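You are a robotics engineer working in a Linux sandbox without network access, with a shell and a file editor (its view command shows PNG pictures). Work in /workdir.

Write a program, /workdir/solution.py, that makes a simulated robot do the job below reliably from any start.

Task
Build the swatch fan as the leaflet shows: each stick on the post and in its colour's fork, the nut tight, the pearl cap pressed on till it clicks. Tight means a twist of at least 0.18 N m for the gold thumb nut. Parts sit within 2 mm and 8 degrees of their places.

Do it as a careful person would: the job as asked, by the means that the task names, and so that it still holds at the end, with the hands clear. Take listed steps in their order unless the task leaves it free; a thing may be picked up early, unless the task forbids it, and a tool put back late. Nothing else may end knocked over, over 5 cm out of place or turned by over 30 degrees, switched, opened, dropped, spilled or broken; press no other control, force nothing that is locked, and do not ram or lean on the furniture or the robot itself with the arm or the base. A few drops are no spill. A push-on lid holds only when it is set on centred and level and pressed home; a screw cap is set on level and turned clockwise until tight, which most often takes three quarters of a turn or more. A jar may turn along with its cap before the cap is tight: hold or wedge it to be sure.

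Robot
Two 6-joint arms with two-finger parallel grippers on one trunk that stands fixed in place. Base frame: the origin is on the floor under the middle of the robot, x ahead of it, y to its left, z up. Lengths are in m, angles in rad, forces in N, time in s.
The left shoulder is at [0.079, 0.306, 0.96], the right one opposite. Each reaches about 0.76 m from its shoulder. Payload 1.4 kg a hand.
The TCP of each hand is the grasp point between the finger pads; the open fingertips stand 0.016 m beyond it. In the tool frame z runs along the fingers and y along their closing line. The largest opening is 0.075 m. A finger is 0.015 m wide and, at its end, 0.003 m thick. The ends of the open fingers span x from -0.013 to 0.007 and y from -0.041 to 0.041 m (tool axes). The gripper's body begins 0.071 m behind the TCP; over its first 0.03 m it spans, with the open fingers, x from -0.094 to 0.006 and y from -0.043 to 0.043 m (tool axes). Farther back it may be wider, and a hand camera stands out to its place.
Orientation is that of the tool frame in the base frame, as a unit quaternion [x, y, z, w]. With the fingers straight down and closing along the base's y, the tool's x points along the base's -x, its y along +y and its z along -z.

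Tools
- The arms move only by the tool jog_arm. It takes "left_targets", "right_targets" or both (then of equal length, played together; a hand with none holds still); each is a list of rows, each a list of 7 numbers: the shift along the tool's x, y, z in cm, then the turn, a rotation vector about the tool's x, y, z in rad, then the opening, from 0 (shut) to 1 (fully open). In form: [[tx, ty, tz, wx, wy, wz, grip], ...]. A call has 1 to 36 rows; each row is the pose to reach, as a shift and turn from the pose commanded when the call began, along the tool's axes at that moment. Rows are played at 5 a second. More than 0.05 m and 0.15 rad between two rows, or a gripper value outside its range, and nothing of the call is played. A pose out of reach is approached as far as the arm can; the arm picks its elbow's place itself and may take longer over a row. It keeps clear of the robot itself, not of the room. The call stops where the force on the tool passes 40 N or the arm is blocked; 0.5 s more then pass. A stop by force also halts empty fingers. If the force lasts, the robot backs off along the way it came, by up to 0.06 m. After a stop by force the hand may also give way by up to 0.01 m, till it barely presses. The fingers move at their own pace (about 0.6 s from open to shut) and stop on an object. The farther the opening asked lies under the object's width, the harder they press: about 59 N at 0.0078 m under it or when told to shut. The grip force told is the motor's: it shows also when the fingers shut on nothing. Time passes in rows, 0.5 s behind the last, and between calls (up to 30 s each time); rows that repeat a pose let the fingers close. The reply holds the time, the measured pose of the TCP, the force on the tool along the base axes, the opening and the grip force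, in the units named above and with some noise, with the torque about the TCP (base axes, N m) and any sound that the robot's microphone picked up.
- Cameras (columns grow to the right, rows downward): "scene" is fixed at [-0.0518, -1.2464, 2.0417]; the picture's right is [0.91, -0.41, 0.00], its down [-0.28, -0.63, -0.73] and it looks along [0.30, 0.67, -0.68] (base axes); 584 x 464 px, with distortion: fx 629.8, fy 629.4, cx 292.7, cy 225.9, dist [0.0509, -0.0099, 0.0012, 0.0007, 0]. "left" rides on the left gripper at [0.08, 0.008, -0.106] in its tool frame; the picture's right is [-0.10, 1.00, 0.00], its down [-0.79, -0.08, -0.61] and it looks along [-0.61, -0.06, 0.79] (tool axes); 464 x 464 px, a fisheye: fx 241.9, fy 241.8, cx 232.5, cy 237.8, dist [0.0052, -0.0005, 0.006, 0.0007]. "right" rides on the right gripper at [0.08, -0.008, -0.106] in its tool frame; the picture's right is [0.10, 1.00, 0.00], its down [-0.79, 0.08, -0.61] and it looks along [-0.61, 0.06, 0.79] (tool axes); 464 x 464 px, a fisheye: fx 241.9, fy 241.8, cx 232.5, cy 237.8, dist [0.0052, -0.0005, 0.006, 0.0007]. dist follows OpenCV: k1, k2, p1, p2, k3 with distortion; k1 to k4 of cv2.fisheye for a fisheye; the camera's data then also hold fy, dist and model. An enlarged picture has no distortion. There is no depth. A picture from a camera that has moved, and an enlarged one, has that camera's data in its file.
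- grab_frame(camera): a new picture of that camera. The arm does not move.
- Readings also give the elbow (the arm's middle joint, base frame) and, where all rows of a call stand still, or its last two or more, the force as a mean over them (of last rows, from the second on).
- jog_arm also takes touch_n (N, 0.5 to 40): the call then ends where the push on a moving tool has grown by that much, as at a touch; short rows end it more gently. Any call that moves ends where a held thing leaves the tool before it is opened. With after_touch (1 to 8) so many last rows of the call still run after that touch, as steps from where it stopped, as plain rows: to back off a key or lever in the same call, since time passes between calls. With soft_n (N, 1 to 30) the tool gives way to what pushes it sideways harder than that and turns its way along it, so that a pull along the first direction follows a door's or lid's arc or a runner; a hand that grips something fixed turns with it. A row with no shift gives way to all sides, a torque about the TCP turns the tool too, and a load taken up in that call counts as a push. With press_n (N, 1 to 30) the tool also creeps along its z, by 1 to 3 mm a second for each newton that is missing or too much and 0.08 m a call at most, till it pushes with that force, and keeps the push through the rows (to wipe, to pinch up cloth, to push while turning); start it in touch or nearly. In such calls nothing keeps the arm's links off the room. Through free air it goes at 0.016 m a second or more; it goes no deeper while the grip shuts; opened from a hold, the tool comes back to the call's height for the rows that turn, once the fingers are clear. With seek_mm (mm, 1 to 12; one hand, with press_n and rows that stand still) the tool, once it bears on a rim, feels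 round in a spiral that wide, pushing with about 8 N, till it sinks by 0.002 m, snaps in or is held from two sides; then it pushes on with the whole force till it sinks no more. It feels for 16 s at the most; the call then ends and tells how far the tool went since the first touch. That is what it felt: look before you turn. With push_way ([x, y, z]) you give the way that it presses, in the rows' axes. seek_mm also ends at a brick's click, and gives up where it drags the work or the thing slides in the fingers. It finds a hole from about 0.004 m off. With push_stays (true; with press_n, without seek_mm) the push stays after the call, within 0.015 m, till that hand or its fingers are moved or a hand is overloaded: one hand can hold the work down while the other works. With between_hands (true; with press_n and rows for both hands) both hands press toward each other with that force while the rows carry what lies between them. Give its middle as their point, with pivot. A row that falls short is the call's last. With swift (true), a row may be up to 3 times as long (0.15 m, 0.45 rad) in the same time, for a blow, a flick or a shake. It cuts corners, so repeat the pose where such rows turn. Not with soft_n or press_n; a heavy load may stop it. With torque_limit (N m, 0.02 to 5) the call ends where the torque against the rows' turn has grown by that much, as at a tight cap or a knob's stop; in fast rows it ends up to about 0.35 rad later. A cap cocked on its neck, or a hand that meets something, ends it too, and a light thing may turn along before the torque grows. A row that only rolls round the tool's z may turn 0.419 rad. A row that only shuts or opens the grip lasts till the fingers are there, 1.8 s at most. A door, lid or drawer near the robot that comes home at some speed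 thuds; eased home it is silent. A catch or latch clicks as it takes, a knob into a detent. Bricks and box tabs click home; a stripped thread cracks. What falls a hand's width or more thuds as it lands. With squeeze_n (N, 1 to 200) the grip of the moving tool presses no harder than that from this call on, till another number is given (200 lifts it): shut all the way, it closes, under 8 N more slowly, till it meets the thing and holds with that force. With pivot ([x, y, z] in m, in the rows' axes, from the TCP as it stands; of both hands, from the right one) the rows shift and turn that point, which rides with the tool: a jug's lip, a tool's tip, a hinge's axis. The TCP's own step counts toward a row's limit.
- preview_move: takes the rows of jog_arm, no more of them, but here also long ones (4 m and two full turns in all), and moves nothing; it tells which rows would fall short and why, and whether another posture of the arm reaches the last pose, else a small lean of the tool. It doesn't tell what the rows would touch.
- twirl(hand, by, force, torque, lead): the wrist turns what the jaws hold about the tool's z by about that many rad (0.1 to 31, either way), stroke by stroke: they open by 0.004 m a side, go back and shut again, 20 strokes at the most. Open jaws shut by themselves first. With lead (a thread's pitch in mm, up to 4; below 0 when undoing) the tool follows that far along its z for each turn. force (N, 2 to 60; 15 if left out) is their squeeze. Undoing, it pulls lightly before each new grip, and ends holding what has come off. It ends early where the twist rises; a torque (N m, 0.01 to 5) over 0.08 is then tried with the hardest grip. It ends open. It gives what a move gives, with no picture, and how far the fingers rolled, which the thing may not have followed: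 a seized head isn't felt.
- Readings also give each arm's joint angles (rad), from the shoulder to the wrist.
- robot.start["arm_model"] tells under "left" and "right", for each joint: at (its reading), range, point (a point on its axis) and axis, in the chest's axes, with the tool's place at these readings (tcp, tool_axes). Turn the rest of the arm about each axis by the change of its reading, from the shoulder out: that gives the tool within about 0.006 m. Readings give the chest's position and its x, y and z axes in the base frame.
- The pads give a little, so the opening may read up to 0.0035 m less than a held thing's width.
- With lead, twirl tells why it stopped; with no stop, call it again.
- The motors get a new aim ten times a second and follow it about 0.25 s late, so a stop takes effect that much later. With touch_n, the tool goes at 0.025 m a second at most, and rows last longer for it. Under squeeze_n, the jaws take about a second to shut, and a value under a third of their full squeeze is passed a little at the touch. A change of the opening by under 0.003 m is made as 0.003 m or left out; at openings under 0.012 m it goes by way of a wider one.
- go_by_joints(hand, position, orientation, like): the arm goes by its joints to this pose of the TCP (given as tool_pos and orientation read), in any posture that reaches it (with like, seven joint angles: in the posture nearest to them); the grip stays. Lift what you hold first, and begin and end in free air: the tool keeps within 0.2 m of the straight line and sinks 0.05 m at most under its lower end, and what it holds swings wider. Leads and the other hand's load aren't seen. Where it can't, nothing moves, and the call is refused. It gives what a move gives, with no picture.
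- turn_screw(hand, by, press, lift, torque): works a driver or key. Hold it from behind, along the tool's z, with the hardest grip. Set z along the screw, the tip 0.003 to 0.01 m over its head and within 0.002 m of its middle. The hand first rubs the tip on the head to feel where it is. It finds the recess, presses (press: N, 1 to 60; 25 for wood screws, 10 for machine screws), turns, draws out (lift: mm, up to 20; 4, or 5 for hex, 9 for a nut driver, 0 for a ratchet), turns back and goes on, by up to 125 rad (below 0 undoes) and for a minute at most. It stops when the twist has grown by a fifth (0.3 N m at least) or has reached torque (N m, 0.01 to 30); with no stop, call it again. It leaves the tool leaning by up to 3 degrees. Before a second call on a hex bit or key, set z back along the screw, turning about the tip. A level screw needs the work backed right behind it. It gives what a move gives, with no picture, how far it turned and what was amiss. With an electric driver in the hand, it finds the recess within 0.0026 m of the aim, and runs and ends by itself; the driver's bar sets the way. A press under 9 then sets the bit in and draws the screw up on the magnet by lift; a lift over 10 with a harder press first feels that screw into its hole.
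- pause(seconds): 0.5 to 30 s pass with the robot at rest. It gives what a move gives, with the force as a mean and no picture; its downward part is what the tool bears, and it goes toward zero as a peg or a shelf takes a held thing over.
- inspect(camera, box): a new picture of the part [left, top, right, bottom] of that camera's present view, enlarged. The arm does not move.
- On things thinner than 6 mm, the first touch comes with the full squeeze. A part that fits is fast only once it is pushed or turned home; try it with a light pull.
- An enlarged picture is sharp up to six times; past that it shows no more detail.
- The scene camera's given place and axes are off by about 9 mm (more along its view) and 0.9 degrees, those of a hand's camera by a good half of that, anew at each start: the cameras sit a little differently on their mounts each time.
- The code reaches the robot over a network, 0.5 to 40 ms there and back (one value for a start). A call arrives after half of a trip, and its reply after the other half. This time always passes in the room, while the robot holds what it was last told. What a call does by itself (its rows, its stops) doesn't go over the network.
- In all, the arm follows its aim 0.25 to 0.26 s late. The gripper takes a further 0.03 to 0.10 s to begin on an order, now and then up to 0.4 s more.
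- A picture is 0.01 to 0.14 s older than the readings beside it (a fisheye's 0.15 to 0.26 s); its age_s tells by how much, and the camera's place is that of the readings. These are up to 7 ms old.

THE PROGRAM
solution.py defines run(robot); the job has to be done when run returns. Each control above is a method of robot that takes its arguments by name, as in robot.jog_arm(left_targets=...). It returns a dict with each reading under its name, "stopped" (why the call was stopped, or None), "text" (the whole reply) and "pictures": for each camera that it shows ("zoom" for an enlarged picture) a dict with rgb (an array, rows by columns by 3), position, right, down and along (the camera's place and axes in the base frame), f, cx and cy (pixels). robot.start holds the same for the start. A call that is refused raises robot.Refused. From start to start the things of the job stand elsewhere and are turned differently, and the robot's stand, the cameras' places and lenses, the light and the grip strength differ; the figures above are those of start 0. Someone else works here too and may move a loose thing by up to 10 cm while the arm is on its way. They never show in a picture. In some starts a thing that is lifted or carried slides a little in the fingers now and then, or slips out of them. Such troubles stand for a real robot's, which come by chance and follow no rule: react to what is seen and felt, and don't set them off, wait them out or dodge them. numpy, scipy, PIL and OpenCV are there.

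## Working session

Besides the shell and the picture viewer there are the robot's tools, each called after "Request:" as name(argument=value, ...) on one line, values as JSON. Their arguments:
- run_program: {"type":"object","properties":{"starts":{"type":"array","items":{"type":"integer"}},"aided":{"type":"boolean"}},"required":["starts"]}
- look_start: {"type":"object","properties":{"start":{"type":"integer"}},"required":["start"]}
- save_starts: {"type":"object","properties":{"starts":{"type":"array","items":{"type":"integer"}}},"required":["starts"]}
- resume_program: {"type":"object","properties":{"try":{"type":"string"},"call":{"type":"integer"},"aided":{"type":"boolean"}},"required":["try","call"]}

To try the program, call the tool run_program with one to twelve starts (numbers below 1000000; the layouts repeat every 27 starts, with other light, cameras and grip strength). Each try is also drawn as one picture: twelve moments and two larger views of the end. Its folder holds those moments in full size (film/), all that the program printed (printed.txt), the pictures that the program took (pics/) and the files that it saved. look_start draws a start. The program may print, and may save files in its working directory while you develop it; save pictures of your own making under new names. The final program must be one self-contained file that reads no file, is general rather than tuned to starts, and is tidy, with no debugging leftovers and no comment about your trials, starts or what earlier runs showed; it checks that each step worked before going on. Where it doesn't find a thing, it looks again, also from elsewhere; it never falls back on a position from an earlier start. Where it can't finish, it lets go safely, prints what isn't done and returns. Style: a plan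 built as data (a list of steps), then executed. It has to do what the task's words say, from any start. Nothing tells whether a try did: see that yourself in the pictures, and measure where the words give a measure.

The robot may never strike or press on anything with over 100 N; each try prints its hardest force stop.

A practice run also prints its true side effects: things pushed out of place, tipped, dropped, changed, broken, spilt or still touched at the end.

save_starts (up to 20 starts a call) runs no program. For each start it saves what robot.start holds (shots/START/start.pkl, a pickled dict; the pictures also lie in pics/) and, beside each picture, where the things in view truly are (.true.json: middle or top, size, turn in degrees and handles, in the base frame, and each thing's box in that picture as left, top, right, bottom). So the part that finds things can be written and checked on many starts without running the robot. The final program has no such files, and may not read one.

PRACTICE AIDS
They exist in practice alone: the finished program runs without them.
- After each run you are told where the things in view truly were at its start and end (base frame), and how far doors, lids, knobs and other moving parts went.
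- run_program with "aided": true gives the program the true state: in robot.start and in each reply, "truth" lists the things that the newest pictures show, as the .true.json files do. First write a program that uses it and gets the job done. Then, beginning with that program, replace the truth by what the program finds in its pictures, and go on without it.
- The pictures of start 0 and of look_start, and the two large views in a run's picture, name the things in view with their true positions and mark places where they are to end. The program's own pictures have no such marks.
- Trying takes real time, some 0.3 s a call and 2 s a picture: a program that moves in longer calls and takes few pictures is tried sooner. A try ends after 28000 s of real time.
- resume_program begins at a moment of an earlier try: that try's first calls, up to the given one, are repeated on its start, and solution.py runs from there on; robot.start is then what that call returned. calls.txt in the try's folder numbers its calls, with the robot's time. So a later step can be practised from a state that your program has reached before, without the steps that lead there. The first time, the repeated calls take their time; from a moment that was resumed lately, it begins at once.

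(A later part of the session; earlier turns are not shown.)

```bash
cd /workdir; python3 -c "
import json,pickle
for i in range(30):
    d=json.load(open(f'shots/{i}/pics/000_scene.true.json'))
    s=pickle.load(open(f'shots/{i}/start.pkl','rb'))
    print('---',i,s['left_tool_pos'],s['right_tool_pos'],s['chest position'],s['pictures']['scene']['position'])
    st=[]
    for t in d['things']:
        if 'swatch stick' in t['name']: st.append((t['centre'][1],t['name'].split()[0],t['centre'][0],t['yaw']))
        elif 'size' in t: print('  ',t['name'],t['centre'],t['size'],t['yaw'])
    print('  ',sorted(st))
"
python3 -c "
import pickle,numpy as np,cv2
ims=[]
for i in range(12):
    s=pickle.load(open(f'/workdir/shots/{i}/start.pkl','rb'))
    ims.append(s['pictures']['scene']['rgb'][:,:,::-1])
print([i.shape for i in ims])
m=np.vstack([np.hstack(ims[r*3:r*3+3]) for r in range(4)])
cv2.imwrite('/workdir/m.png',m)
"
```

```text
--- 0 [0.2998, 0.3932, 0.9695] [0.2024, -0.5203, 0.9724] [0.0001, -0.0001, 0.9602] [-0.0518 -1.2464  2.0417]
   swatch fan stand [0.516, -0.105, 0.778] [0.204, 0.204, 0.076] 12.0
   hub cover [0.543, -0.4, 0.752] [0.032, 0.032, 0.008] 86.0
   gold thumb nut [0.445, -0.337, 0.754] [0.026, 0.026, 0.013] 62.0
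   pearl cap [0.457, -0.415, 0.757] [0.017, 0.017, 0.018] -88.0
   stick board [0.534, 0.182, 0.75] [0.2, 0.15, 0.02] -84.0
   [(-0.432, 'blue', 0.553, -88.0), (-0.392, 'pink', 0.552, -88.0), (-0.352, 'orange', 0.551, -88.0), (-0.312, 'green', 0.549, -88.0), (-0.272, 'white', 0.548, -88.0), (0.102, 'teal', 0.534, -84.0), (0.142, 'red', 0.53, -84.0), (0.181, 'black', 0.526, -84.0), (0.221, 'yellow', 0.522, -84.0), (0.261, 'purple', 0.518, -84.0)]
--- 1 [0.289, 0.4167, 0.9707] [0.2229, -0.5031, 0.9908] [-0.0001, 0.0001, 0.96] [ 0.0631 -0.4629  1.6756]
   swatch fan stand [0.538, -0.029, 0.778] [0.204, 0.204, 0.076] -98.0
   hub cover [0.62, -0.193, 0.744] [0.032, 0.032, 0.008] 75.0
   gold thumb nut [0.48, -0.264, 0.754] [0.026, 0.026, 0.013] 14.0
   pearl cap [0.438, -0.352, 0.757] [0.017, 0.017, 0.018] 173.0
   stick board [0.541, 0.21, 0.75] [0.2, 0.15, 0.02] -88.0
   black powder jar [0.596, -0.54, 0.761] [0.03, 0.03, 0.042] -90.0
   [(-0.387, 'blue', 0.543, -111.0), (-0.349, 'pink', 0.557, -111.0), (-0.312, 'orange', 0.571, -111.0), (-0.275, 'green', 0.585, -111.0), (-0.237, 'white', 0.599, -111.0), (0.13, 'teal', 0.536, -88.0), (0.17, 'red', 0.534, -88.0), (0.21, 'black', 0.533, -88.0), (0.25, 'yellow', 0.531, -88.0), (0.29, 'purple', 0.529, -88.0)]
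--- 2 [0.3198, 0.0926, 0.973] [0.2445, -0.4859, 1.0254] [0.0, 0.0001, 0.9599] [0.2607 0.2859 1.7934]
   swatch fan stand [0.472, 0.044, 0.778] [0.204, 0.204, 0.076] -161.0
   hub cover [0.447, -0.175, 0.752] [0.032, 0.032, 0.008] -63.0
   gold thumb nut [0.433, -0.263, 0.754] [0.026, 0.026, 0.013] -77.0
   pearl cap [0.447, -0.321, 0.757] [0.017, 0.017, 0.018] -77.0
   stick board [0.497, 0.308, 0.75] [0.2, 0.15, 0.02] -96.0
   black powder jar [0.596, -0.49, 0.761] [0.03, 0.03, 0.042] -90.0
   [(-0.319, 'blue', 0.544, -77.0), (-0.28, 'pink', 0.535, -77.0), (-0.241, 'orange', 0.526, -77.0), (-0.202, 'green', 0.517, -77.0), (-0.163, 'white', 0.508, -77.0), (0.229, 'teal', 0.481, -96.0), (0.269, 'red', 0.485, -96.0), (0.309, 'black', 0.489, -96.0), (0.348, 'yellow', 0.493, -96.0), (0.388, 'purple', 0.498, -96.0)]
--- 3 [0.2716, 0.4552, 0.9726] [0.2559, -0.473, 1.0128] [-0.0001, 0.0, 0.9599] [ 0.2088 -0.5079  1.7057]
   swatch fan stand [0.523, 0.097, 0.778] [0.204, 0.204, 0.076] 108.0
   hub cover [0.669, -0.293, 0.744] [0.032, 0.032, 0.008] -121.0
   gold thumb nut [0.46, -0.267, 0.754] [0.026, 0.026, 0.013] 43.0
   pearl cap [0.519, -0.095, 0.748] [0.017, 0.017, 0.018] -18.0
   stick board [0.57, 0.352, 0.75] [0.2, 0.15, 0.02] -96.0
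   [(-0.305, 'blue', 0.553, -108.0), (-0.267, 'pink', 0.566, -108.0), (-0.228, 'orange', 0.578, -108.0), (-0.19, 'green', 0.59, -108.0), (-0.152, 'white', 0.602, -108.0), (0.273, 'teal', 0.553, -96.0), (0.313, 'red', 0.557, -96.0), (0.353, 'black', 0.562, -96.0), (0.393, 'yellow', 0.566, -96.0), (0.432, 'purple', 0.57, -96.0)]
--- 4 [0.3066, 0.1316, 1.0074] [0.2733, -0.4493, 1.019] [0.0001, 0.0, 0.96] [0.2106 0.2311 1.8261]
   swatch fan stand [0.477, 0.146, 0.778] [0.204, 0.204, 0.076] 73.0
   hub cover [0.565, -0.221, 0.752] [0.032, 0.032, 0.008] 143.0
   gold thumb nut [0.473, -0.148, 0.754] [0.026, 0.026, 0.013] -88.0
   pearl cap [0.407, -0.202, 0.749] [0.017, 0.017, 0.018] -9.0
   purple powder jar [0.596, -0.455, 0.761] [0.03, 0.03, 0.042] -90.0
   black powder jar [0.596, -0.39, 0.761] [0.03, 0.03, 0.042] -90.0
   [(-0.27, 'blue', 0.553, -107.0), (-0.231, 'pink', 0.565, -107.0), (-0.193, 'orange', 0.577, -107.0), (-0.155, 'green', 0.589, -107.0), (-0.117, 'white', 0.601, -107.0), (0.331, 'teal', 0.52, -85.0), (0.37, 'red', 0.516, -85.0), (0.41, 'black', 0.513, -85.0), (0.45, 'yellow', 0.509, -85.0), (0.49, 'purple', 0.505, -85.0)]
--- 5 [0.2799, 0.4347, 0.9706] [0.2387, -0.4879, 1.0183] [-0.0, -0.0001, 0.96] [ 0.2232 -0.5752  1.6808]
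   swatch fan stand [0.557, 0.024, 0.778] [0.204, 0.204, 0.076] -81.0
   hub cover [0.498, -0.161, 0.749] [0.032, 0.032, 0.008] 39.0
   gold thumb nut [0.452, -0.23, 0.751] [0.026, 0.026, 0.013] -24.0
   pearl cap [0.464, -0.3, 0.757] [0.017, 0.017, 0.018] 161.0
   stick board [0.527, 0.272, 0.75] [0.2, 0.15, 0.02] -75.0
   [(-0.353, 'blue', 0.571, -92.0), (-0.313, 'pink', 0.572, -92.0), (-0.273, 'orange', 0.573, -92.0), (-0.233, 'green', 0.575, -92.0), (-0.193, 'white', 0.576, -92.0), (0.193, 'teal', 0.54, -75.0), (0.232, 'red', 0.53, -75.0), (0.27, 'black', 0.519, -75.0), (0.309, 'yellow', 0.509, -75.0), (0.347, 'purple', 0.498, -75.0)]
--- 6 [0.2878, 0.4167, 0.9688] [0.2221, -0.5032, 1.0303] [-0.0001, -0.0001, 0.9599] [ 0.155  -0.2391  1.8145]
   swatch fan stand [0.412, -0.019, 0.778] [0.204, 0.204, 0.076] -104.0
   hub cover [0.376, -0.204, 0.752] [0.032, 0.032, 0.008] -92.0
   gold thumb nut [0.374, -0.264, 0.754] [0.026, 0.026, 0.013] -92.0
   pearl cap [0.372, -0.324, 0.757] [0.017, 0.017, 0.018] -92.0
   stick board [0.451, 0.236, 0.75] [0.2, 0.15, 0.02] -91.0
   black powder jar [0.546, -0.54, 0.761] [0.03, 0.03, 0.042] -90.0
   [(-0.347, 'blue', 0.466, -92.0), (-0.307, 'pink', 0.467, -92.0), (-0.268, 'orange', 0.469, -92.0), (-0.228, 'green', 0.47, -92.0), (-0.188, 'white', 0.471, -92.0), (0.156, 'teal', 0.442, -91.0), (0.196, 'red', 0.442, -91.0), (0.236, 'black', 0.443, -91.0), (0.276, 'yellow', 0.443, -91.0), (0.316, 'purple', 0.444, -91.0)]
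--- 7 [0.3181, 0.0992, 0.9733] [0.257, -0.4686, 0.9717] [-0.0, -0.0001, 0.9598] [-0.1757 -1.1337  1.118 ]
   swatch fan stand [0.454, 0.045, 0.778] [0.204, 0.204, 0.076] -5.0
   hub cover [0.432, -0.14, 0.752] [0.032, 0.032, 0.008] 109.0
   gold thumb nut [0.395, -0.186, 0.754] [0.026, 0.026, 0.013] -89.0
   pearl cap [0.332, -0.246, 0.749] [0.017, 0.017, 0.018] 65.0
   stick board [0.45, 0.337, 0.75] [0.2, 0.15, 0.02] -82.0
   black powder jar [0.546, -0.44, 0.761] [0.03, 0.03, 0.042] -90.0
   [(-0.265, 'blue', 0.491, -89.0), (-0.225, 'pink', 0.491, -89.0), (-0.185, 'orange', 0.49, -89.0), (-0.145, 'green', 0.49, -89.0), (-0.105, 'white', 0.49, -89.0), (0.257, 'teal', 0.453, -82.0), (0.296, 'red', 0.447, -82.0), (0.336, 'black', 0.442, -82.0), (0.376, 'yellow', 0.437, -82.0), (0.415, 'purple', 0.431, -82.0)]
--- 8 [0.315, 0.1147, 0.995] [0.2635, -0.4648, 0.9721] [0.0001, -0.0001, 0.9601] [ 0.1997 -0.5245  1.6611]
   swatch fan stand [0.491, 0.092, 0.778] [0.204, 0.204, 0.076] -25.0
   hub cover [0.547, -0.304, 0.749] [0.032, 0.032, 0.008] -140.0
   gold thumb nut [0.437, -0.197, 0.754] [0.026, 0.026, 0.013] -89.0
   pearl cap [0.415, -0.161, 0.757] [0.017, 0.017, 0.018] 156.0
   stick board [0.509, 0.346, 0.75] [0.2, 0.15, 0.02] -91.0
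   black powder jar [0.596, -0.44, 0.761] [0.03, 0.03, 0.042] -90.0
   [(-0.276, 'blue', 0.534, -89.0), (-0.236, 'pink', 0.533, -89.0), (-0.196, 'orange', 0.532, -89.0), (-0.156, 'green', 0.531, -89.0), (-0.116, 'white', 0.531, -89.0), (0.266, 'teal', 0.499, -91.0), (0.306, 'red', 0.5, -91.0), (0.346, 'black', 0.501, -91.0), (0.386, 'yellow', 0.502, -91.0), (0.426, 'purple', 0.503, -91.0)]
--- 9 [0.321, 0.092, 0.9734] [0.2257, -0.5003, 1.0155] [-0.0, -0.0, 0.96] [-0.027   0.0909  2.1144]
   swatch fan stand [0.482, -0.008, 0.778] [0.204, 0.204, 0.076] 68.0
   hub cover [0.528, -0.388, 0.752] [0.032, 0.032, 0.008] 75.0
   gold thumb nut [0.436, -0.311, 0.754] [0.026, 0.026, 0.013] -131.0
   pearl cap [0.429, -0.381, 0.757] [0.017, 0.017, 0.018] 83.0
   stick board [0.558, 0.264, 0.75] [0.2, 0.15, 0.02] -81.0
   [(-0.38, 'blue', 0.546, -94.0), (-0.34, 'pink', 0.549, -94.0), (-0.301, 'orange', 0.552, -94.0), (-0.261, 'green', 0.555, -94.0), (-0.221, 'white', 0.558, -94.0), (0.184, 'teal', 0.562, -81.0), (0.224, 'red', 0.556, -81.0), (0.263, 'black', 0.55, -81.0), (0.303, 'yellow', 0.544, -81.0), (0.342, 'purple', 0.538, -81.0)]
--- 10 [0.2446, 0.4841, 0.9725] [0.2779, -0.4412, 1.0108] [-0.0, -0.0001, 0.9601] [ 0.1307 -0.4367  1.6928]
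   swatch fan stand [0.474, 0.132, 0.778] [0.204, 0.204, 0.076] -12.0
   hub cover [0.469, -0.134, 0.752] [0.032, 0.032, 0.008] -37.0
   gold thumb nut [0.352, -0.126, 0.75] [0.026, 0.026, 0.013] 101.0
   pearl cap [0.332, -0.194, 0.748] [0.017, 0.017, 0.018] -111.0
   stick board [0.497, 0.405, 0.75] [0.2, 0.15, 0.02] -106.0
   purple powder jar [0.546, -0.455, 0.761] [0.03, 0.03, 0.042] -90.0
   [(-0.225, 'blue', 0.478, -90.0), (-0.185, 'pink', 0.478, -90.0), (-0.145, 'orange', 0.478, -90.0), (-0.105, 'green', 0.478, -90.0), (-0.065, 'white', 0.478, -90.0), (0.33, 'teal', 0.468, -106.0), (0.369, 'red', 0.478, -106.0), (0.407, 'black', 0.489, -106.0), (0.446, 'yellow', 0.5, -106.0), (0.484, 'purple', 0.511, -106.0)]
--- 11 [0.316, 0.1074, 0.9736] [0.3584, -0.2171, 0.973] [-0.0002, -0.0001, 0.9599] [0.1922 0.1286 1.7539]
   swatch fan stand [0.463, 0.03, 0.778] [0.204, 0.204, 0.076] -176.0
   hub cover [0.406, -0.347, 0.751] [0.032, 0.032, 0.008] -108.0
   gold thumb nut [0.369, -0.25, 0.754] [0.026, 0.026, 0.013] -74.0
   pearl cap [0.383, -0.294, 0.757] [0.017, 0.017, 0.018] 98.0
   nut and stick board [0.444, -0.229, 0.75] [0.2, 0.2, 0.02] -74.0
   stick board [0.469, 0.314, 0.75] [0.2, 0.15, 0.02] -90.0
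   [(-0.302, 'blue', 0.482, -74.0), (-0.263, 'pink', 0.471, -74.0), (-0.225, 'orange', 0.46, -74.0), (-0.186, 'green', 0.449, -74.0), (-0.148, 'white', 0.439, -74.0), (0.234, 'teal', 0.462, -90.0), (0.274, 'red', 0.461, -90.0), (0.314, 'black', 0.461, -90.0), (0.354, 'yellow', 0.461, -90.0), (0.394, 'purple', 0.461, -90.0)]
--- 12 [0.2569, 0.0972, 1.0117] [0.2975, -0.1543, 1.0237] [0.0001, 0.0, 0.9601] [-0.7055 -1.5948  1.5819]
   swatch fan stand [0.449, 0.112, 0.778] [0.204, 0.204, 0.076] 84.0
   hub cover [0.415, -0.097, 0.752] [0.032, 0.032, 0.008] -110.0
   gold thumb nut [0.361, -0.248, 0.751] [0.026, 0.026, 0.013] 125.0
   pearl cap [0.362, -0.303, 0.749] [0.017, 0.017, 0.018] 178.0
   nut and stick board [0.463, -0.178, 0.75] [0.2, 0.2, 0.02] -87.0
   stick board [0.438, 0.353, 0.75] [0.2, 0.15, 0.02] -102.0
   [(-0.257, 'blue', 0.485, -87.0), (-0.217, 'pink', 0.482, -87.0), (-0.177, 'orange', 0.48, -87.0), (-0.137, 'green', 0.478, -87.0), (-0.097, 'white', 0.475, -87.0), (0.276, 'teal', 0.414, -102.0), (0.316, 'red', 0.422, -102.0), (0.355, 'black', 0.43, -102.0), (0.394, 'yellow', 0.438, -102.0), (0.433, 'purple', 0.447, -102.0)]
--- 13 [0.3184, 0.1075, 0.9731] [0.254, -0.4725, 1.0051] [-0.0, 0.0001, 0.9599] [0.1672 0.229  1.7745]
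   swatch fan stand [0.465, 0.058, 0.778] [0.204, 0.204, 0.076] -146.0
   hub cover [0.395, -0.303, 0.749] [0.032, 0.032, 0.008] -142.0
   gold thumb nut [0.371, -0.204, 0.754] [0.026, 0.026, 0.013] -126.0
   pearl cap [0.383, -0.255, 0.757] [0.017, 0.017, 0.018] -90.0
   stick board [0.47, 0.327, 0.75] [0.2, 0.15, 0.02] -82.0
   black powder jar [0.546, -0.44, 0.761] [0.03, 0.03, 0.042] -90.0
   [(-0.275, 'blue', 0.478, -90.0), (-0.235, 'pink', 0.478, -90.0), (-0.195, 'orange', 0.478, -90.0), (-0.155, 'green', 0.478, -90.0), (-0.115, 'white', 0.478, -90.0), (0.247, 'teal', 0.473, -82.0), (0.287, 'red', 0.467, -82.0), (0.326, 'black', 0.462, -82.0), (0.366, 'yellow', 0.457, -82.0), (0.406, 'purple', 0.451, -82.0)]
--- 14 [0.2774, 0.4402, 0.9981] [0.366, -0.2309, 0.9729] [0.0002, 0.0001, 0.9599] [0.1039 0.434  1.6643]
   swatch fan stand [0.533, 0.024, 0.778] [0.204, 0.204, 0.076] 10.0
   hub cover [0.516, -0.159, 0.752] [0.032, 0.032, 0.008] 153.0
   gold thumb nut [0.418, -0.257, 0.754] [0.026, 0.026, 0.013] -124.0
   pearl cap [0.625, -0.316, 0.748] [0.017, 0.017, 0.018] 131.0
   nut and stick board [0.511, -0.245, 0.75] [0.2, 0.2, 0.02] -90.0
   stick board [0.503, 0.309, 0.75] [0.2, 0.15, 0.02] -58.0
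   [(-0.325, 'blue', 0.528, -90.0), (-0.285, 'pink', 0.528, -90.0), (-0.245, 'orange', 0.528, -90.0), (-0.205, 'green', 0.528, -90.0), (-0.165, 'white', 0.528, -90.0), (0.237, 'teal', 0.538, -58.0), (0.271, 'red', 0.517, -58.0), (0.305, 'black', 0.496, -58.0), (0.339, 'yellow', 0.475, -58.0), (0.373, 'purple', 0.454, -58.0)]
--- 15 [0.2651, 0.4585, 0.9702] [0.259, -0.4722, 0.9708] [-0.0001, -0.0, 0.9599] [-0.4311 -0.9114  2.0662]
   swatch fan stand [0.479, 0.114, 0.778] [0.204, 0.204, 0.076] -100.0
   hub cover [0.564, -0.182, 0.752] [0.032, 0.032, 0.008] 122.0
   gold thumb nut [0.433, -0.189, 0.754] [0.026, 0.026, 0.013] 148.0
   pearl cap [0.434, -0.089, 0.749] [0.017, 0.017, 0.018] 8.0
   stick board [0.52, 0.36, 0.75] [0.2, 0.15, 0.02] -92.0
   [(-0.322, 'blue', 0.471, -118.0), (-0.287, 'pink', 0.489, -118.0), (-0.251, 'orange', 0.508, -118.0), (-0.216, 'green', 0.527, -118.0), (-0.18, 'white', 0.545, -118.0), (0.281, 'teal', 0.509, -92.0), (0.321, 'red', 0.511, -92.0), (0.361, 'black', 0.512, -92.0), (0.401, 'yellow', 0.513, -92.0), (0.441, 'purple', 0.515, -92.0)]
--- 16 [0.2877, 0.4212, 0.9694] [0.3159, -0.2378, 1.0178] [0.0, -0.0, 0.9598] [0.0901 0.0082 1.7746]
   swatch fan stand [0.46, 0.03, 0.778] [0.204, 0.204, 0.076] -91.0
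   hub cover [0.393, -0.199, 0.749] [0.032, 0.032, 0.008] -17.0
   gold thumb nut [0.385, -0.31, 0.754] [0.026, 0.026, 0.013] -82.0
   pearl cap [0.385, -0.352, 0.757] [0.017, 0.017, 0.018] 20.0
   nut and stick board [0.462, -0.3, 0.75] [0.2, 0.2, 0.02] -82.0
   stick board [0.492, 0.257, 0.75] [0.2, 0.15, 0.02] -92.0
   [(-0.377, 'blue', 0.49, -82.0), (-0.337, 'pink', 0.485, -82.0), (-0.297, 'orange', 0.479, -82.0), (-0.258, 'green', 0.474, -82.0), (-0.218, 'white', 0.469, -82.0), (0.178, 'teal', 0.481, -92.0), (0.218, 'red', 0.482, -92.0), (0.258, 'black', 0.484, -92.0), (0.298, 'yellow', 0.486, -92.0), (0.338, 'purple', 0.487, -92.0)]
--- 17 [0.2826, 0.4304, 0.9704] [0.2335, -0.4933, 0.9726] [-0.0, 0.0001, 0.96] [0.0097 0.3749 1.6682]
   swatch fan stand [0.466, 0.033, 0.778] [0.204, 0.204, 0.076] -91.0
   hub cover [0.408, -0.137, 0.744] [0.032, 0.032, 0.008] -72.0
   gold thumb nut [0.403, -0.352, 0.746] [0.026, 0.026, 0.013] 78.0
   pearl cap [0.467, -0.312, 0.757] [0.017, 0.017, 0.018] -92.0
   stick board [0.504, 0.302, 0.75] [0.2, 0.15, 0.02] -100.0
   black powder jar [0.596, -0.49, 0.761] [0.03, 0.03, 0.042] -90.0
   [(-0.336, 'blue', 0.561, -92.0), (-0.296, 'pink', 0.562, -92.0), (-0.256, 'orange', 0.564, -92.0), (-0.216, 'green', 0.566, -92.0), (-0.176, 'white', 0.568, -92.0), (0.225, 'teal', 0.482, -100.0), (0.264, 'red', 0.489, -100.0), (0.304, 'black', 0.496, -100.0), (0.343, 'yellow', 0.503, -100.0), (0.382, 'purple', 0.51, -100.0)]
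--- 18 [0.2997, 0.3962, 0.9705] [0.3364, -0.2671, 0.9732] [-0.0002, -0.0, 0.9599] [-0.7755 -1.4991  1.9688]
   swatch fan stand [0.464, -0.059, 0.778] [0.204, 0.204, 0.076] 85.0
   hub cover [0.358, -0.257, 0.744] [0.032, 0.032, 0.008] -159.0
   gold thumb nut [0.427, -0.322, 0.754] [0.026, 0.026, 0.013] -104.0
   pearl cap [0.404, -0.403, 0.757] [0.017, 0.017, 0.018] -127.0
   nut and stick board [0.502, -0.341, 0.75] [0.2, 0.2, 0.02] -104.0
   [(-0.423, 'blue', 0.5, -104.0), (-0.384, 'pink', 0.509, -104.0), (-0.345, 'orange', 0.519, -104.0), (-0.306, 'green', 0.529, -104.0), (-0.267, 'white', 0.538, -104.0), (0.126, 'teal', 0.415, -117.0), (0.162, 'red', 0.432, -117.0), (0.198, 'black', 0.45, -117.0), (0.233, 'yellow', 0.468, -117.0), (0.269, 'purple', 0.486, -117.0)]
--- 19 [0.302, 0.1415, 1.0201] [0.3477, -0.1914, 0.973] [-0.0, 0.0, 0.9602] [ 0.0637 -0.7142  1.0663]
   swatch fan stand [0.506, 0.077, 0.778] [0.204, 0.204, 0.076] 71.0
   hub cover [0.495, -0.168, 0.752] [0.032, 0.032, 0.008] -9.0
   gold thumb nut [0.41, -0.238, 0.754] [0.026, 0.026, 0.013] -91.0
   pearl cap [0.462, -0.093, 0.749] [0.017, 0.017, 0.018] -176.0
   nut and stick board [0.488, -0.24, 0.75] [0.2, 0.2, 0.02] -91.0
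   stick board [0.503, 0.36, 0.75] [0.2, 0.15, 0.02] -95.0
   [(-0.32, 'blue', 0.504, -91.0), (-0.28, 'pink', 0.505, -91.0), (-0.24, 'orange', 0.506, -91.0), (-0.2, 'green', 0.506, -91.0), (-0.16, 'white', 0.507, -91.0), (0.281, 'teal', 0.489, -95.0), (0.321, 'red', 0.492, -95.0), (0.361, 'black', 0.496, -95.0), (0.401, 'yellow', 0.499, -95.0), (0.441, 'purple', 0.502, -95.0)]
--- 20 [0.2991, 0.3978, 0.9714] [0.3059, -0.298, 0.973] [0.0, 0.0001, 0.9599] [-0.2494 -0.907   2.1903]
   swatch fan stand [0.487, -0.065, 0.778] [0.204, 0.204, 0.076] -34.0
   hub cover [0.538, -0.241, 0.752] [0.032, 0.032, 0.008] -92.0
   gold thumb nut [0.506, -0.318, 0.754] [0.026, 0.026, 0.013] -126.0
   pearl cap [0.417, -0.333, 0.748] [0.017, 0.017, 0.018] 0.0
   stick board [0.471, 0.205, 0.75] [0.2, 0.15, 0.02] -82.0
   [(-0.439, 'blue', 0.535, -126.0), (-0.407, 'pink', 0.559, -126.0), (-0.375, 'orange', 0.582, -126.0), (-0.343, 'green', 0.606, -126.0), (-0.31, 'white', 0.63, -126.0), (0.125, 'teal', 0.475, -82.0), (0.164, 'red', 0.469, -82.0), (0.204, 'black', 0.463, -82.0), (0.243, 'yellow', 0.457, -82.0), (0.283, 'purple', 0.451, -82.0)]
--- 21 [0.2736, 0.0243, 0.9738] [0.3235, -0.3588, 0.973] [0.0001, 0.0, 0.96] [0.0538 0.3385 1.6439]
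   swatch fan stand [0.42, -0.083, 0.778] [0.204, 0.204, 0.076] -173.0
   hub cover [0.549, -0.429, 0.752] [0.032, 0.032, 0.008] 132.0
   gold thumb nut [0.355, -0.341, 0.751] [0.026, 0.026, 0.013] 16.0
   pearl cap [0.364, -0.428, 0.757] [0.017, 0.017, 0.018] -3.0
   nut and stick board [0.461, -0.345, 0.75] [0.2, 0.2, 0.02] -90.0
   stick board [0.427, 0.189, 0.75] [0.2, 0.15, 0.02] -84.0
   [(-0.425, 'blue', 0.478, -90.0), (-0.385, 'pink', 0.478, -90.0), (-0.345, 'orange', 0.478, -90.0), (-0.305, 'green', 0.478, -90.0), (-0.265, 'white', 0.478, -90.0), (0.108, 'teal', 0.428, -84.0), (0.148, 'red', 0.423, -84.0), (0.188, 'black', 0.419, -84.0), (0.228, 'yellow', 0.415, -84.0), (0.267, 'purple', 0.41, -84.0)]
--- 22 [0.3117, 0.1168, 0.9726] [0.2586, -0.4684, 0.9704] [0.0003, 0.0001, 0.9598] [0.072  0.1609 2.1477]
   swatch fan stand [0.514, 0.111, 0.778] [0.204, 0.204, 0.076] -80.0
   hub cover [0.539, -0.086, 0.744] [0.032, 0.032, 0.008] -1.0
   gold thumb nut [0.417, -0.251, 0.754] [0.026, 0.026, 0.013] -115.0
   pearl cap [0.449, -0.088, 0.749] [0.017, 0.017, 0.018] 73.0
   stick board [0.49, 0.351, 0.75] [0.2, 0.15, 0.02] -95.0
   purple powder jar [0.596, -0.505, 0.761] [0.03, 0.03, 0.042] -90.0
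   [(-0.297, 'blue', 0.515, -90.0), (-0.257, 'pink', 0.514, -90.0), (-0.217, 'orange', 0.514, -90.0), (-0.177, 'green', 0.514, -90.0), (-0.137, 'white', 0.513, -90.0), (0.272, 'teal', 0.475, -95.0), (0.312, 'red', 0.479, -95.0), (0.352, 'black', 0.482, -95.0), (0.391, 'yellow', 0.485, -95.0), (0.431, 'purple', 0.488, -95.0)]
--- 23 [0.322, 0.0956, 0.9729] [0.3181, -0.2343, 0.9975] [-0.0001, 0.0001, 0.96] [-0.4366 -0.6382  2.156 ]
   swatch fan stand [0.467, -0.007, 0.778] [0.204, 0.204, 0.076] 5.0
   hub cover [0.479, -0.163, 0.752] [0.032, 0.032, 0.008] 158.0
   gold thumb nut [0.444, -0.249, 0.754] [0.026, 0.026, 0.013] -98.0
   pearl cap [0.436, -0.309, 0.757] [0.017, 0.017, 0.018] -98.0
   nut and stick board [0.522, -0.26, 0.75] [0.2, 0.2, 0.02] -98.0
   stick board [0.471, 0.297, 0.75] [0.2, 0.15, 0.02] -102.0
   [(-0.341, 'blue', 0.528, -98.0), (-0.302, 'pink', 0.533, -98.0), (-0.262, 'orange', 0.539, -98.0), (-0.222, 'green', 0.544, -98.0), (-0.183, 'white', 0.549, -98.0), (0.22, 'teal', 0.447, -102.0), (0.259, 'red', 0.455, -102.0), (0.298, 'black', 0.464, -102.0), (0.337, 'yellow', 0.472, -102.0), (0.377, 'purple', 0.48, -102.0)]
--- 24 [0.2992, 0.3966, 0.9715] [0.2037, -0.5165, 1.026] [0.0001, 0.0001, 0.96] [0.0603 0.3756 1.6976]
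   swatch fan stand [0.487, -0.056, 0.778] [0.204, 0.204, 0.076] -29.0
   hub cover [0.422, -0.318, 0.752] [0.032, 0.032, 0.008] -68.0
   gold thumb nut [0.443, -0.398, 0.754] [0.026, 0.026, 0.013] -41.0
   pearl cap [0.466, -0.43, 0.757] [0.017, 0.017, 0.018] -68.0
   stick board [0.455, 0.215, 0.75] [0.2, 0.15, 0.02] -79.0
   [(-0.414, 'blue', 0.562, -68.0), (-0.376, 'pink', 0.547, -68.0), (-0.339, 'orange', 0.532, -68.0), (-0.302, 'green', 0.517, -68.0), (-0.265, 'white', 0.503, -68.0), (0.135, 'teal', 0.462, -79.0), (0.174, 'red', 0.455, -79.0), (0.213, 'black', 0.447, -79.0), (0.253, 'yellow', 0.44, -79.0), (0.292, 'purple', 0.433, -79.0)]
--- 25 [0.269, 0.053, 0.9732] [0.3204, -0.232, 0.973] [0.0, 0.0, 0.9599] [0.0824 0.3765 2.0568]
   swatch fan stand [0.418, 0.028, 0.778] [0.204, 0.204, 0.076] -55.0
   hub cover [0.37, -0.241, 0.752] [0.032, 0.032, 0.008] 24.0
   gold thumb nut [0.366, -0.329, 0.754] [0.026, 0.026, 0.013] 125.0
   pearl cap [0.347, -0.187, 0.749] [0.017, 0.017, 0.018] -110.0
   nut and stick board [0.461, -0.245, 0.75] [0.2, 0.2, 0.02] -90.0
   stick board [0.404, 0.292, 0.75] [0.2, 0.15, 0.02] -94.0
   [(-0.325, 'blue', 0.478, -90.0), (-0.285, 'pink', 0.478, -90.0), (-0.245, 'orange', 0.478, -90.0), (-0.205, 'green', 0.478, -90.0), (-0.165, 'white', 0.478, -90.0), (0.213, 'teal', 0.391, -94.0), (0.253, 'red', 0.393, -94.0), (0.293, 'black', 0.396, -94.0), (0.333, 'yellow', 0.399, -94.0), (0.373, 'purple', 0.401, -94.0)]
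--- 26 [0.2665, 0.4557, 1.0167] [0.2584, -0.4709, 0.9733] [0.0001, 0.0002, 0.9601] [-0.4823 -0.8891  2.0155]
   swatch fan stand [0.493, 0.083, 0.778] [0.204, 0.204, 0.076] -33.0
   hub cover [0.446, -0.117, 0.752] [0.032, 0.032, 0.008] -26.0
   gold thumb nut [0.433, -0.26, 0.754] [0.026, 0.026, 0.013] 31.0
   pearl cap [0.409, -0.303, 0.749] [0.017, 0.017, 0.018] 45.0
   stick board [0.501, 0.358, 0.75] [0.2, 0.15, 0.02] -81.0
   [(-0.283, 'blue', 0.545, -89.0), (-0.243, 'pink', 0.544, -89.0), (-0.203, 'orange', 0.543, -89.0), (-0.163, 'green', 0.542, -89.0), (-0.123, 'white', 0.541, -89.0), (0.278, 'teal', 0.505, -81.0), (0.317, 'red', 0.499, -81.0), (0.357, 'black', 0.493, -81.0), (0.396, 'yellow', 0.487, -81.0), (0.436, 'purple', 0.481, -81.0)]
--- 27 [0.3003, 0.3936, 0.9695] [0.2022, -0.5204, 1.0083] [-0.0, -0.0001, 0.96] [ 0.2576 -0.8468  1.4349]
   swatch fan stand [0.516, -0.105, 0.778] [0.204, 0.204, 0.076] 12.0
   hub cover [0.543, -0.4, 0.752] [0.032, 0.032, 0.008] 86.0
   gold thumb nut [0.445, -0.337, 0.754] [0.026, 0.026, 0.013] 62.0
   pearl cap [0.457, -0.415, 0.757] [0.017, 0.017, 0.018] -88.0
   stick board [0.534, 0.182, 0.75] [0.2, 0.15, 0.02] -84.0
   [(-0.432, 'blue', 0.553, -88.0), (-0.392, 'pink', 0.552, -88.0), (-0.352, 'orange', 0.55, -88.0), (-0.312, 'green', 0.549, -88.0), (-0.272, 'white', 0.548, -88.0), (0.102, 'teal', 0.534, -84.0), (0.141, 'red', 0.53, -84.0), (0.181, 'black', 0.526, -84.0), (0.221, 'yellow', 0.522, -84.0), (0.261, 'purple', 0.518, -84.0)]
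--- 28 [0.2891, 0.4166, 0.9954] [0.316, -0.2414, 1.0131] [-0.0002, 0.0001, 0.96] [ 0.1426 -0.471   1.6255]
   swatch fan stand [0.538, -0.029, 0.778] [0.204, 0.204, 0.076] -98.0
   hub cover [0.62, -0.193, 0.744] [0.032, 0.032, 0.008] 75.0
   gold thumb nut [0.48, -0.264, 0.754] [0.026, 0.026, 0.013] 14.0
   pearl cap [0.438, -0.352, 0.757] [0.017, 0.017, 0.018] 173.0
   nut and stick board [0.555, -0.306, 0.75] [0.2, 0.2, 0.02] -111.0
   stick board [0.541, 0.21, 0.75] [0.2, 0.15, 0.02] -88.0
   [(-0.387, 'blue', 0.543, -111.0), (-0.349, 'pink', 0.557, -111.0), (-0.312, 'orange', 0.571, -111.0), (-0.275, 'green', 0.585, -111.0), (-0.237, 'white', 0.599, -111.0), (0.13, 'teal', 0.536, -88.0), (0.17, 'red', 0.534, -88.0), (0.21, 'black', 0.533, -88.0), (0.25, 'yellow', 0.531, -88.0), (0.29, 'purple', 0.529, -88.0)]
--- 29 [0.3202, 0.0912, 0.9729] [0.3316, -0.2146, 0.9727] [0.0001, -0.0001, 0.9599] [0.2711 0.259  1.762 ]
   swatch fan stand [0.472, 0.044, 0.778] [0.204, 0.204, 0.076] -161.0
   hub cover [0.447, -0.175, 0.752] [0.032, 0.032, 0.008] -63.0
   gold thumb nut [0.433, -0.263, 0.754] [0.026, 0.026, 0.013] -77.0
   pearl cap [0.447, -0.321, 0.757] [0.017, 0.017, 0.018] -77.0
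   nut and stick board [0.509, -0.245, 0.75] [0.2, 0.2, 0.02] -77.0
   stick board [0.497, 0.307, 0.75] [0.2, 0.15, 0.02] -96.0
   [(-0.32, 'blue', 0.544, -77.0), (-0.281, 'pink', 0.535, -77.0), (-0.242, 'orange', 0.526, -77.0), (-0.203, 'green', 0.517, -77.0), (-0.164, 'white', 0.508, -77.0), (0.229, 'teal', 0.481, -96.0), (0.269, 'red', 0.485, -96.0), (0.308, 'black', 0.489, -96.0), (0.348, 'yellow', 0.493, -96.0), (0.388, 'purple', 0.498, -96.0)]
[(464, 584, 3), (464, 584, 3), (464, 584, 3), (464, 584, 3), (464, 584, 3), (464, 584, 3), (464, 584, 3), (464, 584, 3), (464, 584, 3), (464, 584, 3), (464, 584, 3), (464, 584, 3)]
```

View /workdir/m.png

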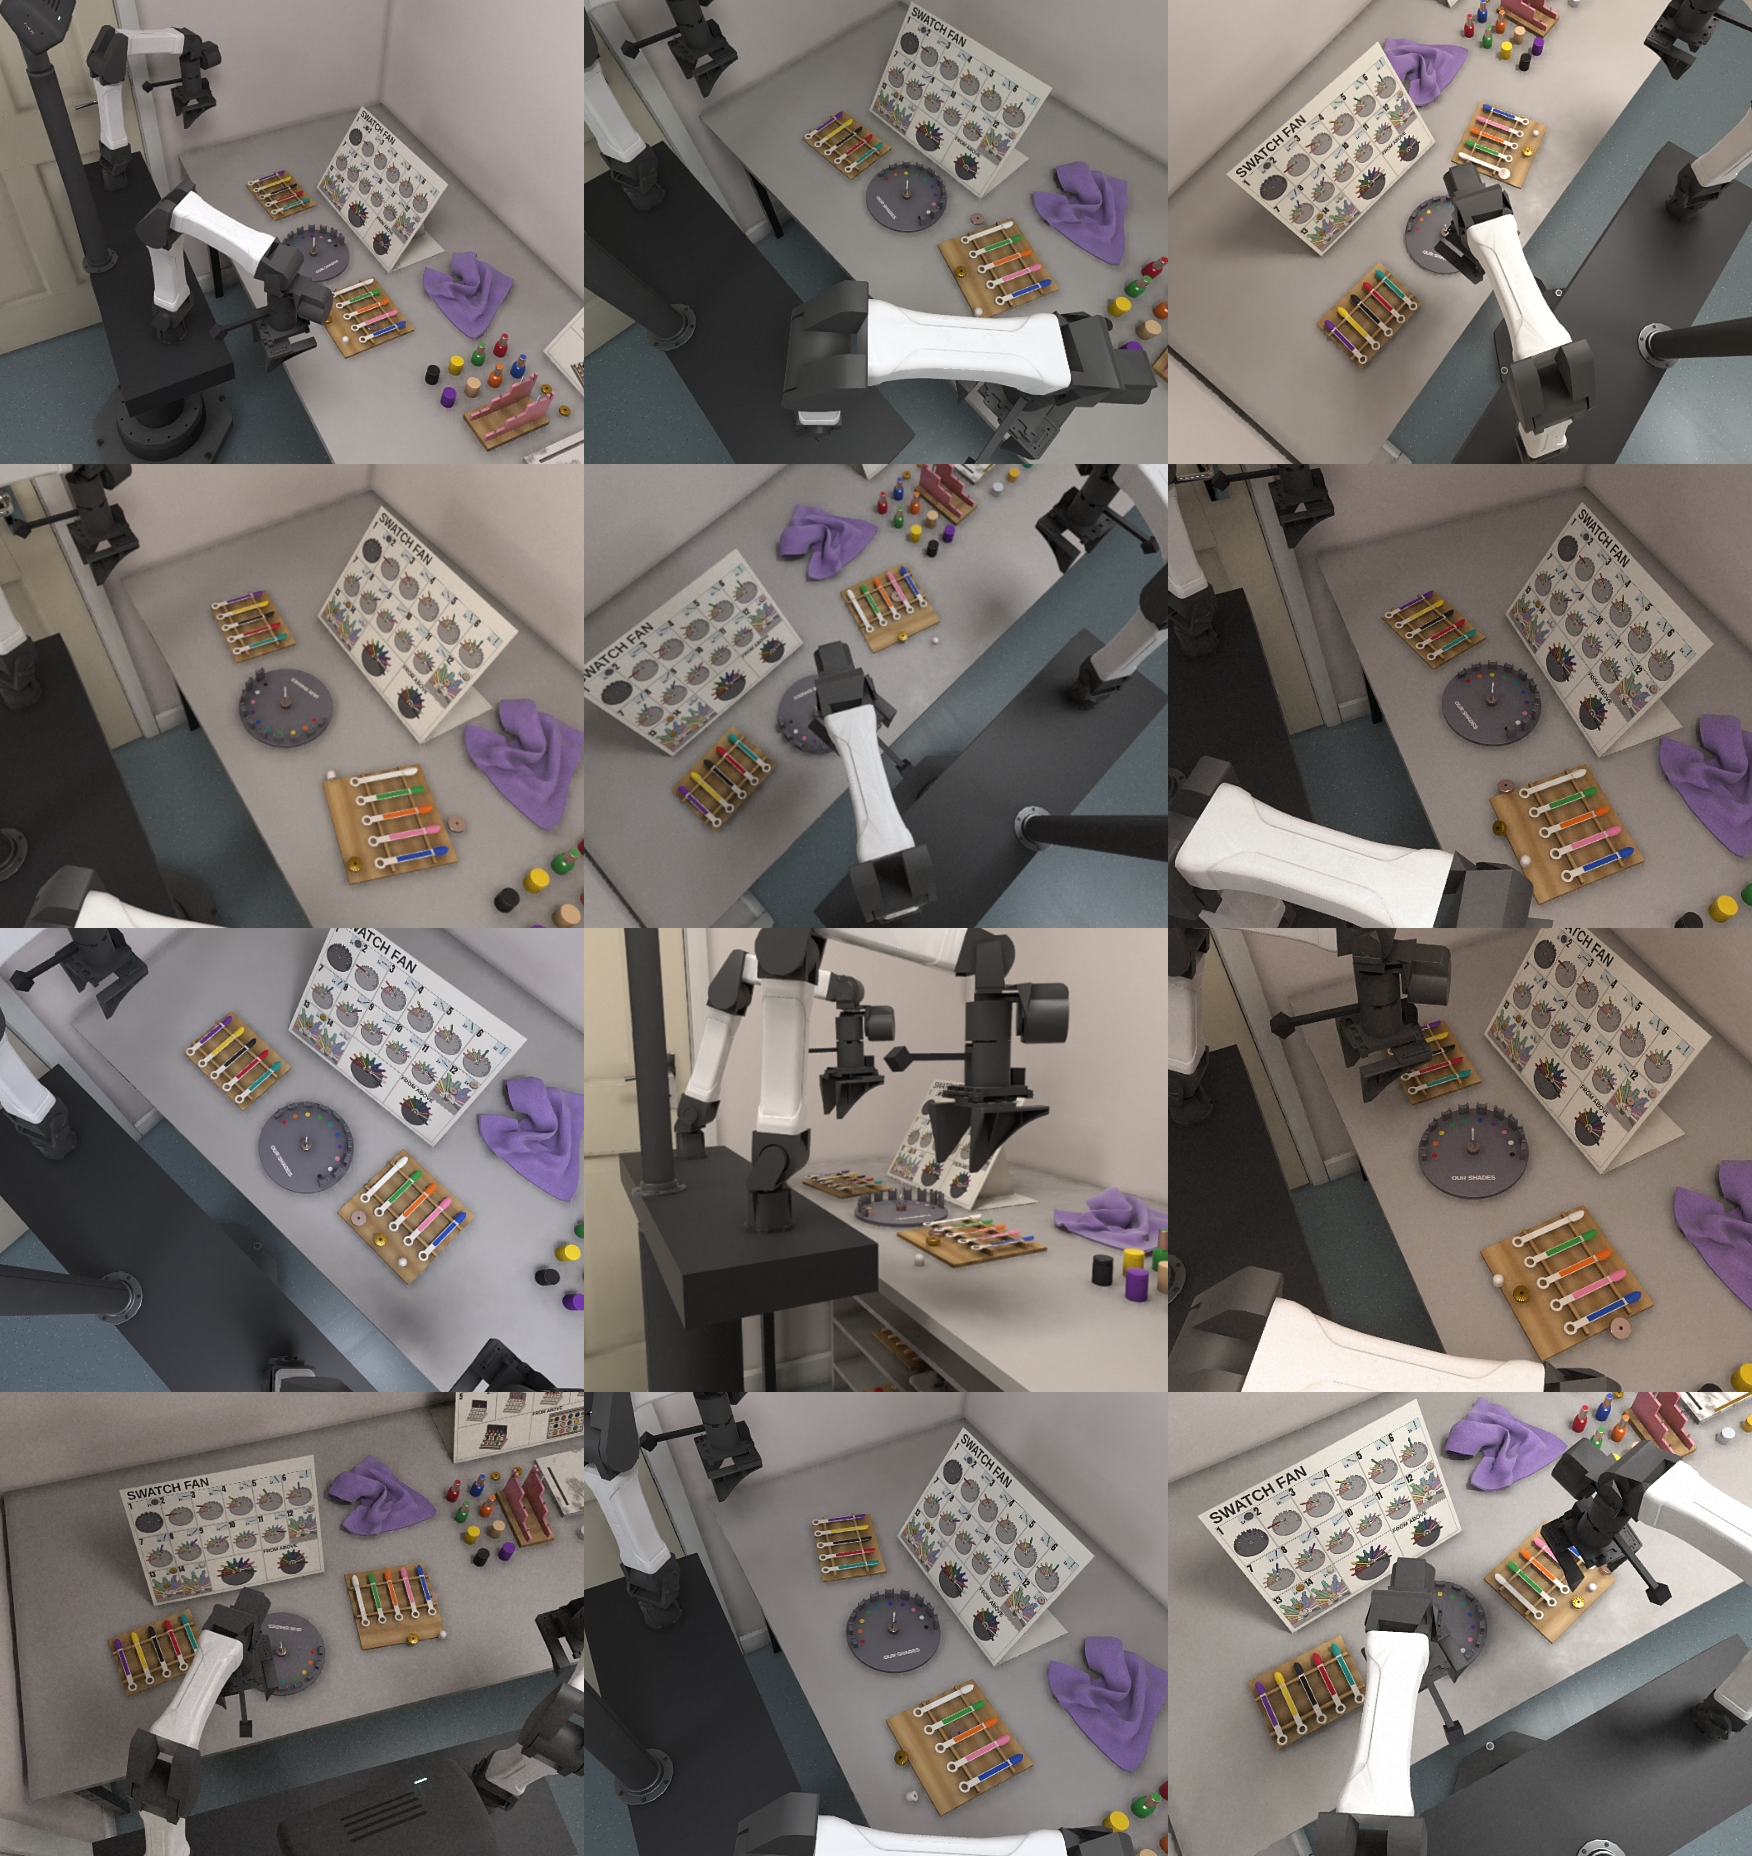

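```bash
cd /workdir; cat > solution.py <<'EOF'
import numpy as np, cv2
def run(robot):
    def sv(n,r,c='zoom'):
        cv2.imwrite(n+'.png', r['pictures'][c]['rgb'][:,:,::-1])
        print(n,{k:v for k,v in r['pictures'][c].items() if k!='rgb'}, r['pictures'][c]['rgb'].shape, r['time'])
    for i,b in enumerate([[290,0,410,100],[360,20,480,120],[280,60,400,160],[350,90,470,200],[270,150,380,245],[350,205,480,325],[215,105,315,190]]):
        r=robot.inspect(camera='scene',box=b); sv(f'z{i}',r)
    print(r['text'])
EOF
```

```text
(no output)
```

Request:
run_program(starts=[1])

```text
start 1: the program crashed; ended at 0 s after 1 calls; force stops 0; side effects: none; picture: runs/003_start1/film.png
truly, at the start (base frame, m): swatch fan stand middle [0.538, -0.029, 0.778], turned -98.0 degrees; red swatch stick middle [0.534, 0.17, 0.762], turned -88.0 degrees; orange swatch stick middle [0.571, -0.312, 0.762], turned -111.0 degrees; yellow swatch stick middle [0.531, 0.25, 0.762], turned -88.0 degrees; green swatch stick middle [0.585, -0.275, 0.762], turned -111.0 degrees; teal swatch stick middle [0.536, 0.13, 0.762], turned -88.0 degrees; blue swatch stick middle [0.543, -0.387, 0.762], turned -111.0 degrees; purple swatch stick middle [0.529, 0.29, 0.762], turned -88.0 degrees; pink swatch stick middle [0.557, -0.349, 0.762], turned -111.0 degrees; white swatch stick middle [0.599, -0.237, 0.762], turned -111.0 degrees; black swatch stick middle [0.533, 0.21, 0.762], turned -88.0 degrees; hub cover middle [0.62, -0.193, 0.744], turned 75.0 degrees; gold thumb nut middle [0.48, -0.264, 0.754], turned 14.0 degrees; pearl cap middle [0.438, -0.352, 0.757], turned 173.0 degrees; stick board middle [0.541, 0.21, 0.75], turned -88.0 degrees; black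 powder jar middle [0.596, -0.54, 0.761], turned -90.0 degrees
truly, at the end (base frame, m): swatch fan stand middle [0.538, -0.029, 0.778], turned -98.0 degrees; red swatch stick middle [0.534, 0.17, 0.762], turned -88.0 degrees; orange swatch stick middle [0.571, -0.312, 0.762], turned -111.0 degrees; yellow swatch stick middle [0.531, 0.25, 0.762], turned -88.0 degrees; green swatch stick middle [0.585, -0.275, 0.762], turned -111.0 degrees; teal swatch stick middle [0.536, 0.13, 0.762], turned -88.0 degrees; blue swatch stick middle [0.543, -0.387, 0.762], turned -111.0 degrees; purple swatch stick middle [0.529, 0.29, 0.762], turned -88.0 degrees; pink swatch stick middle [0.557, -0.349, 0.762], turned -111.0 degrees; white swatch stick middle [0.599, -0.237, 0.762], turned -111.0 degrees; black swatch stick middle [0.533, 0.21, 0.762], turned -88.0 degrees; hub cover middle [0.62, -0.193, 0.744], turned 75.0 degrees; gold thumb nut middle [0.48, -0.264, 0.754], turned 14.0 degrees; pearl cap middle [0.438, -0.352, 0.757], turned 173.0 degrees; stick board middle [0.541, 0.21, 0.75], turned -88.0 degrees; black powder jar middle [0.596, -0.54, 0.761], turned -90.0 degrees
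Traceback (most recent call last):
  File "solution.py", line 7, in run
    r=robot.inspect(camera='scene',box=b); sv(f'z{i}',r)
                                           ~~^^^^^^^^^^^
  File "solution.py", line 5, in sv
    print(n,{k:v for k,v in r['pictures'][c].items() if k!='rgb'}, r['pictures'][c]['rgb'].shape, r['time'])
                                                                                                  ~^^^^^^^^
KeyError: 'time'
```

Request:
look_start(start=8)

```text
time: 0.0
left_tool_pos: [0.315, 0.1147, 0.995]
left_orientation: [0.0, 1.0, -0.009, 0.005]
left_ft_force: [0.8, -0.6, -0.3]
left_wrist_torque: [0.0, 0.02, -0.02]
left_gripper_width: 0.0749
left_finger_force: 0.1
left_joint angles: [0.552, 0.295, 0.0, 1.424, 1.405, 1.562, 0.552]
left_elbow: [0.142, 0.2491, 1.213]
right_tool_pos: [0.2635, -0.4648, 0.9721]
right_orientation: [0.0, 1.0, -0.004, 0.003]
right_ft_force: [-0.2, 0.5, -0.2]
right_wrist_torque: [0.02, 0.0, -0.02]
right_gripper_width: 0.0749
right_finger_force: 0.0
right_joint angles: [-0.585, 0.087, 0.0, 1.766, 1.279, 1.576, -0.585]
right_elbow: [0.0961, -0.3239, 1.2231]
chest position: [0.0001, -0.0001, 0.9601]
chest axes: [[1.0, 0.0004, 0.0], [-0.0004, 1.0, 0.0], [0.0, 0.0, 1.0]]
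pictures: runs/004_start8/pics/000_scene.png, runs/004_start8/pics/000_right.png, runs/004_start8/pics/000_left.png
```

```bash
cd /workdir; sed -i "s/, r\['time'\])/, list(r.keys()))/" solution.py; ls -R runs | head -40
```

```text
runs:
003_start1
004_start8

runs/003_start1:
calls.txt
film
film.png
pics
printed.txt
solution.py
z0.png

runs/003_start1/film:
00_0s.png
01_0s.png
02_0s.png
03_0s.png
04_0s.png
05_0s.png
06_0s.png
07_0s.png
08_0s.png
09_0s.png
10_0s.png
11_0s.png

runs/003_start1/pics:
000_left.json
000_left.png
000_right.json
000_right.png
000_scene.json
000_scene.png
001_zoom.json
001_zoom.png

runs/004_start8:
pics
```

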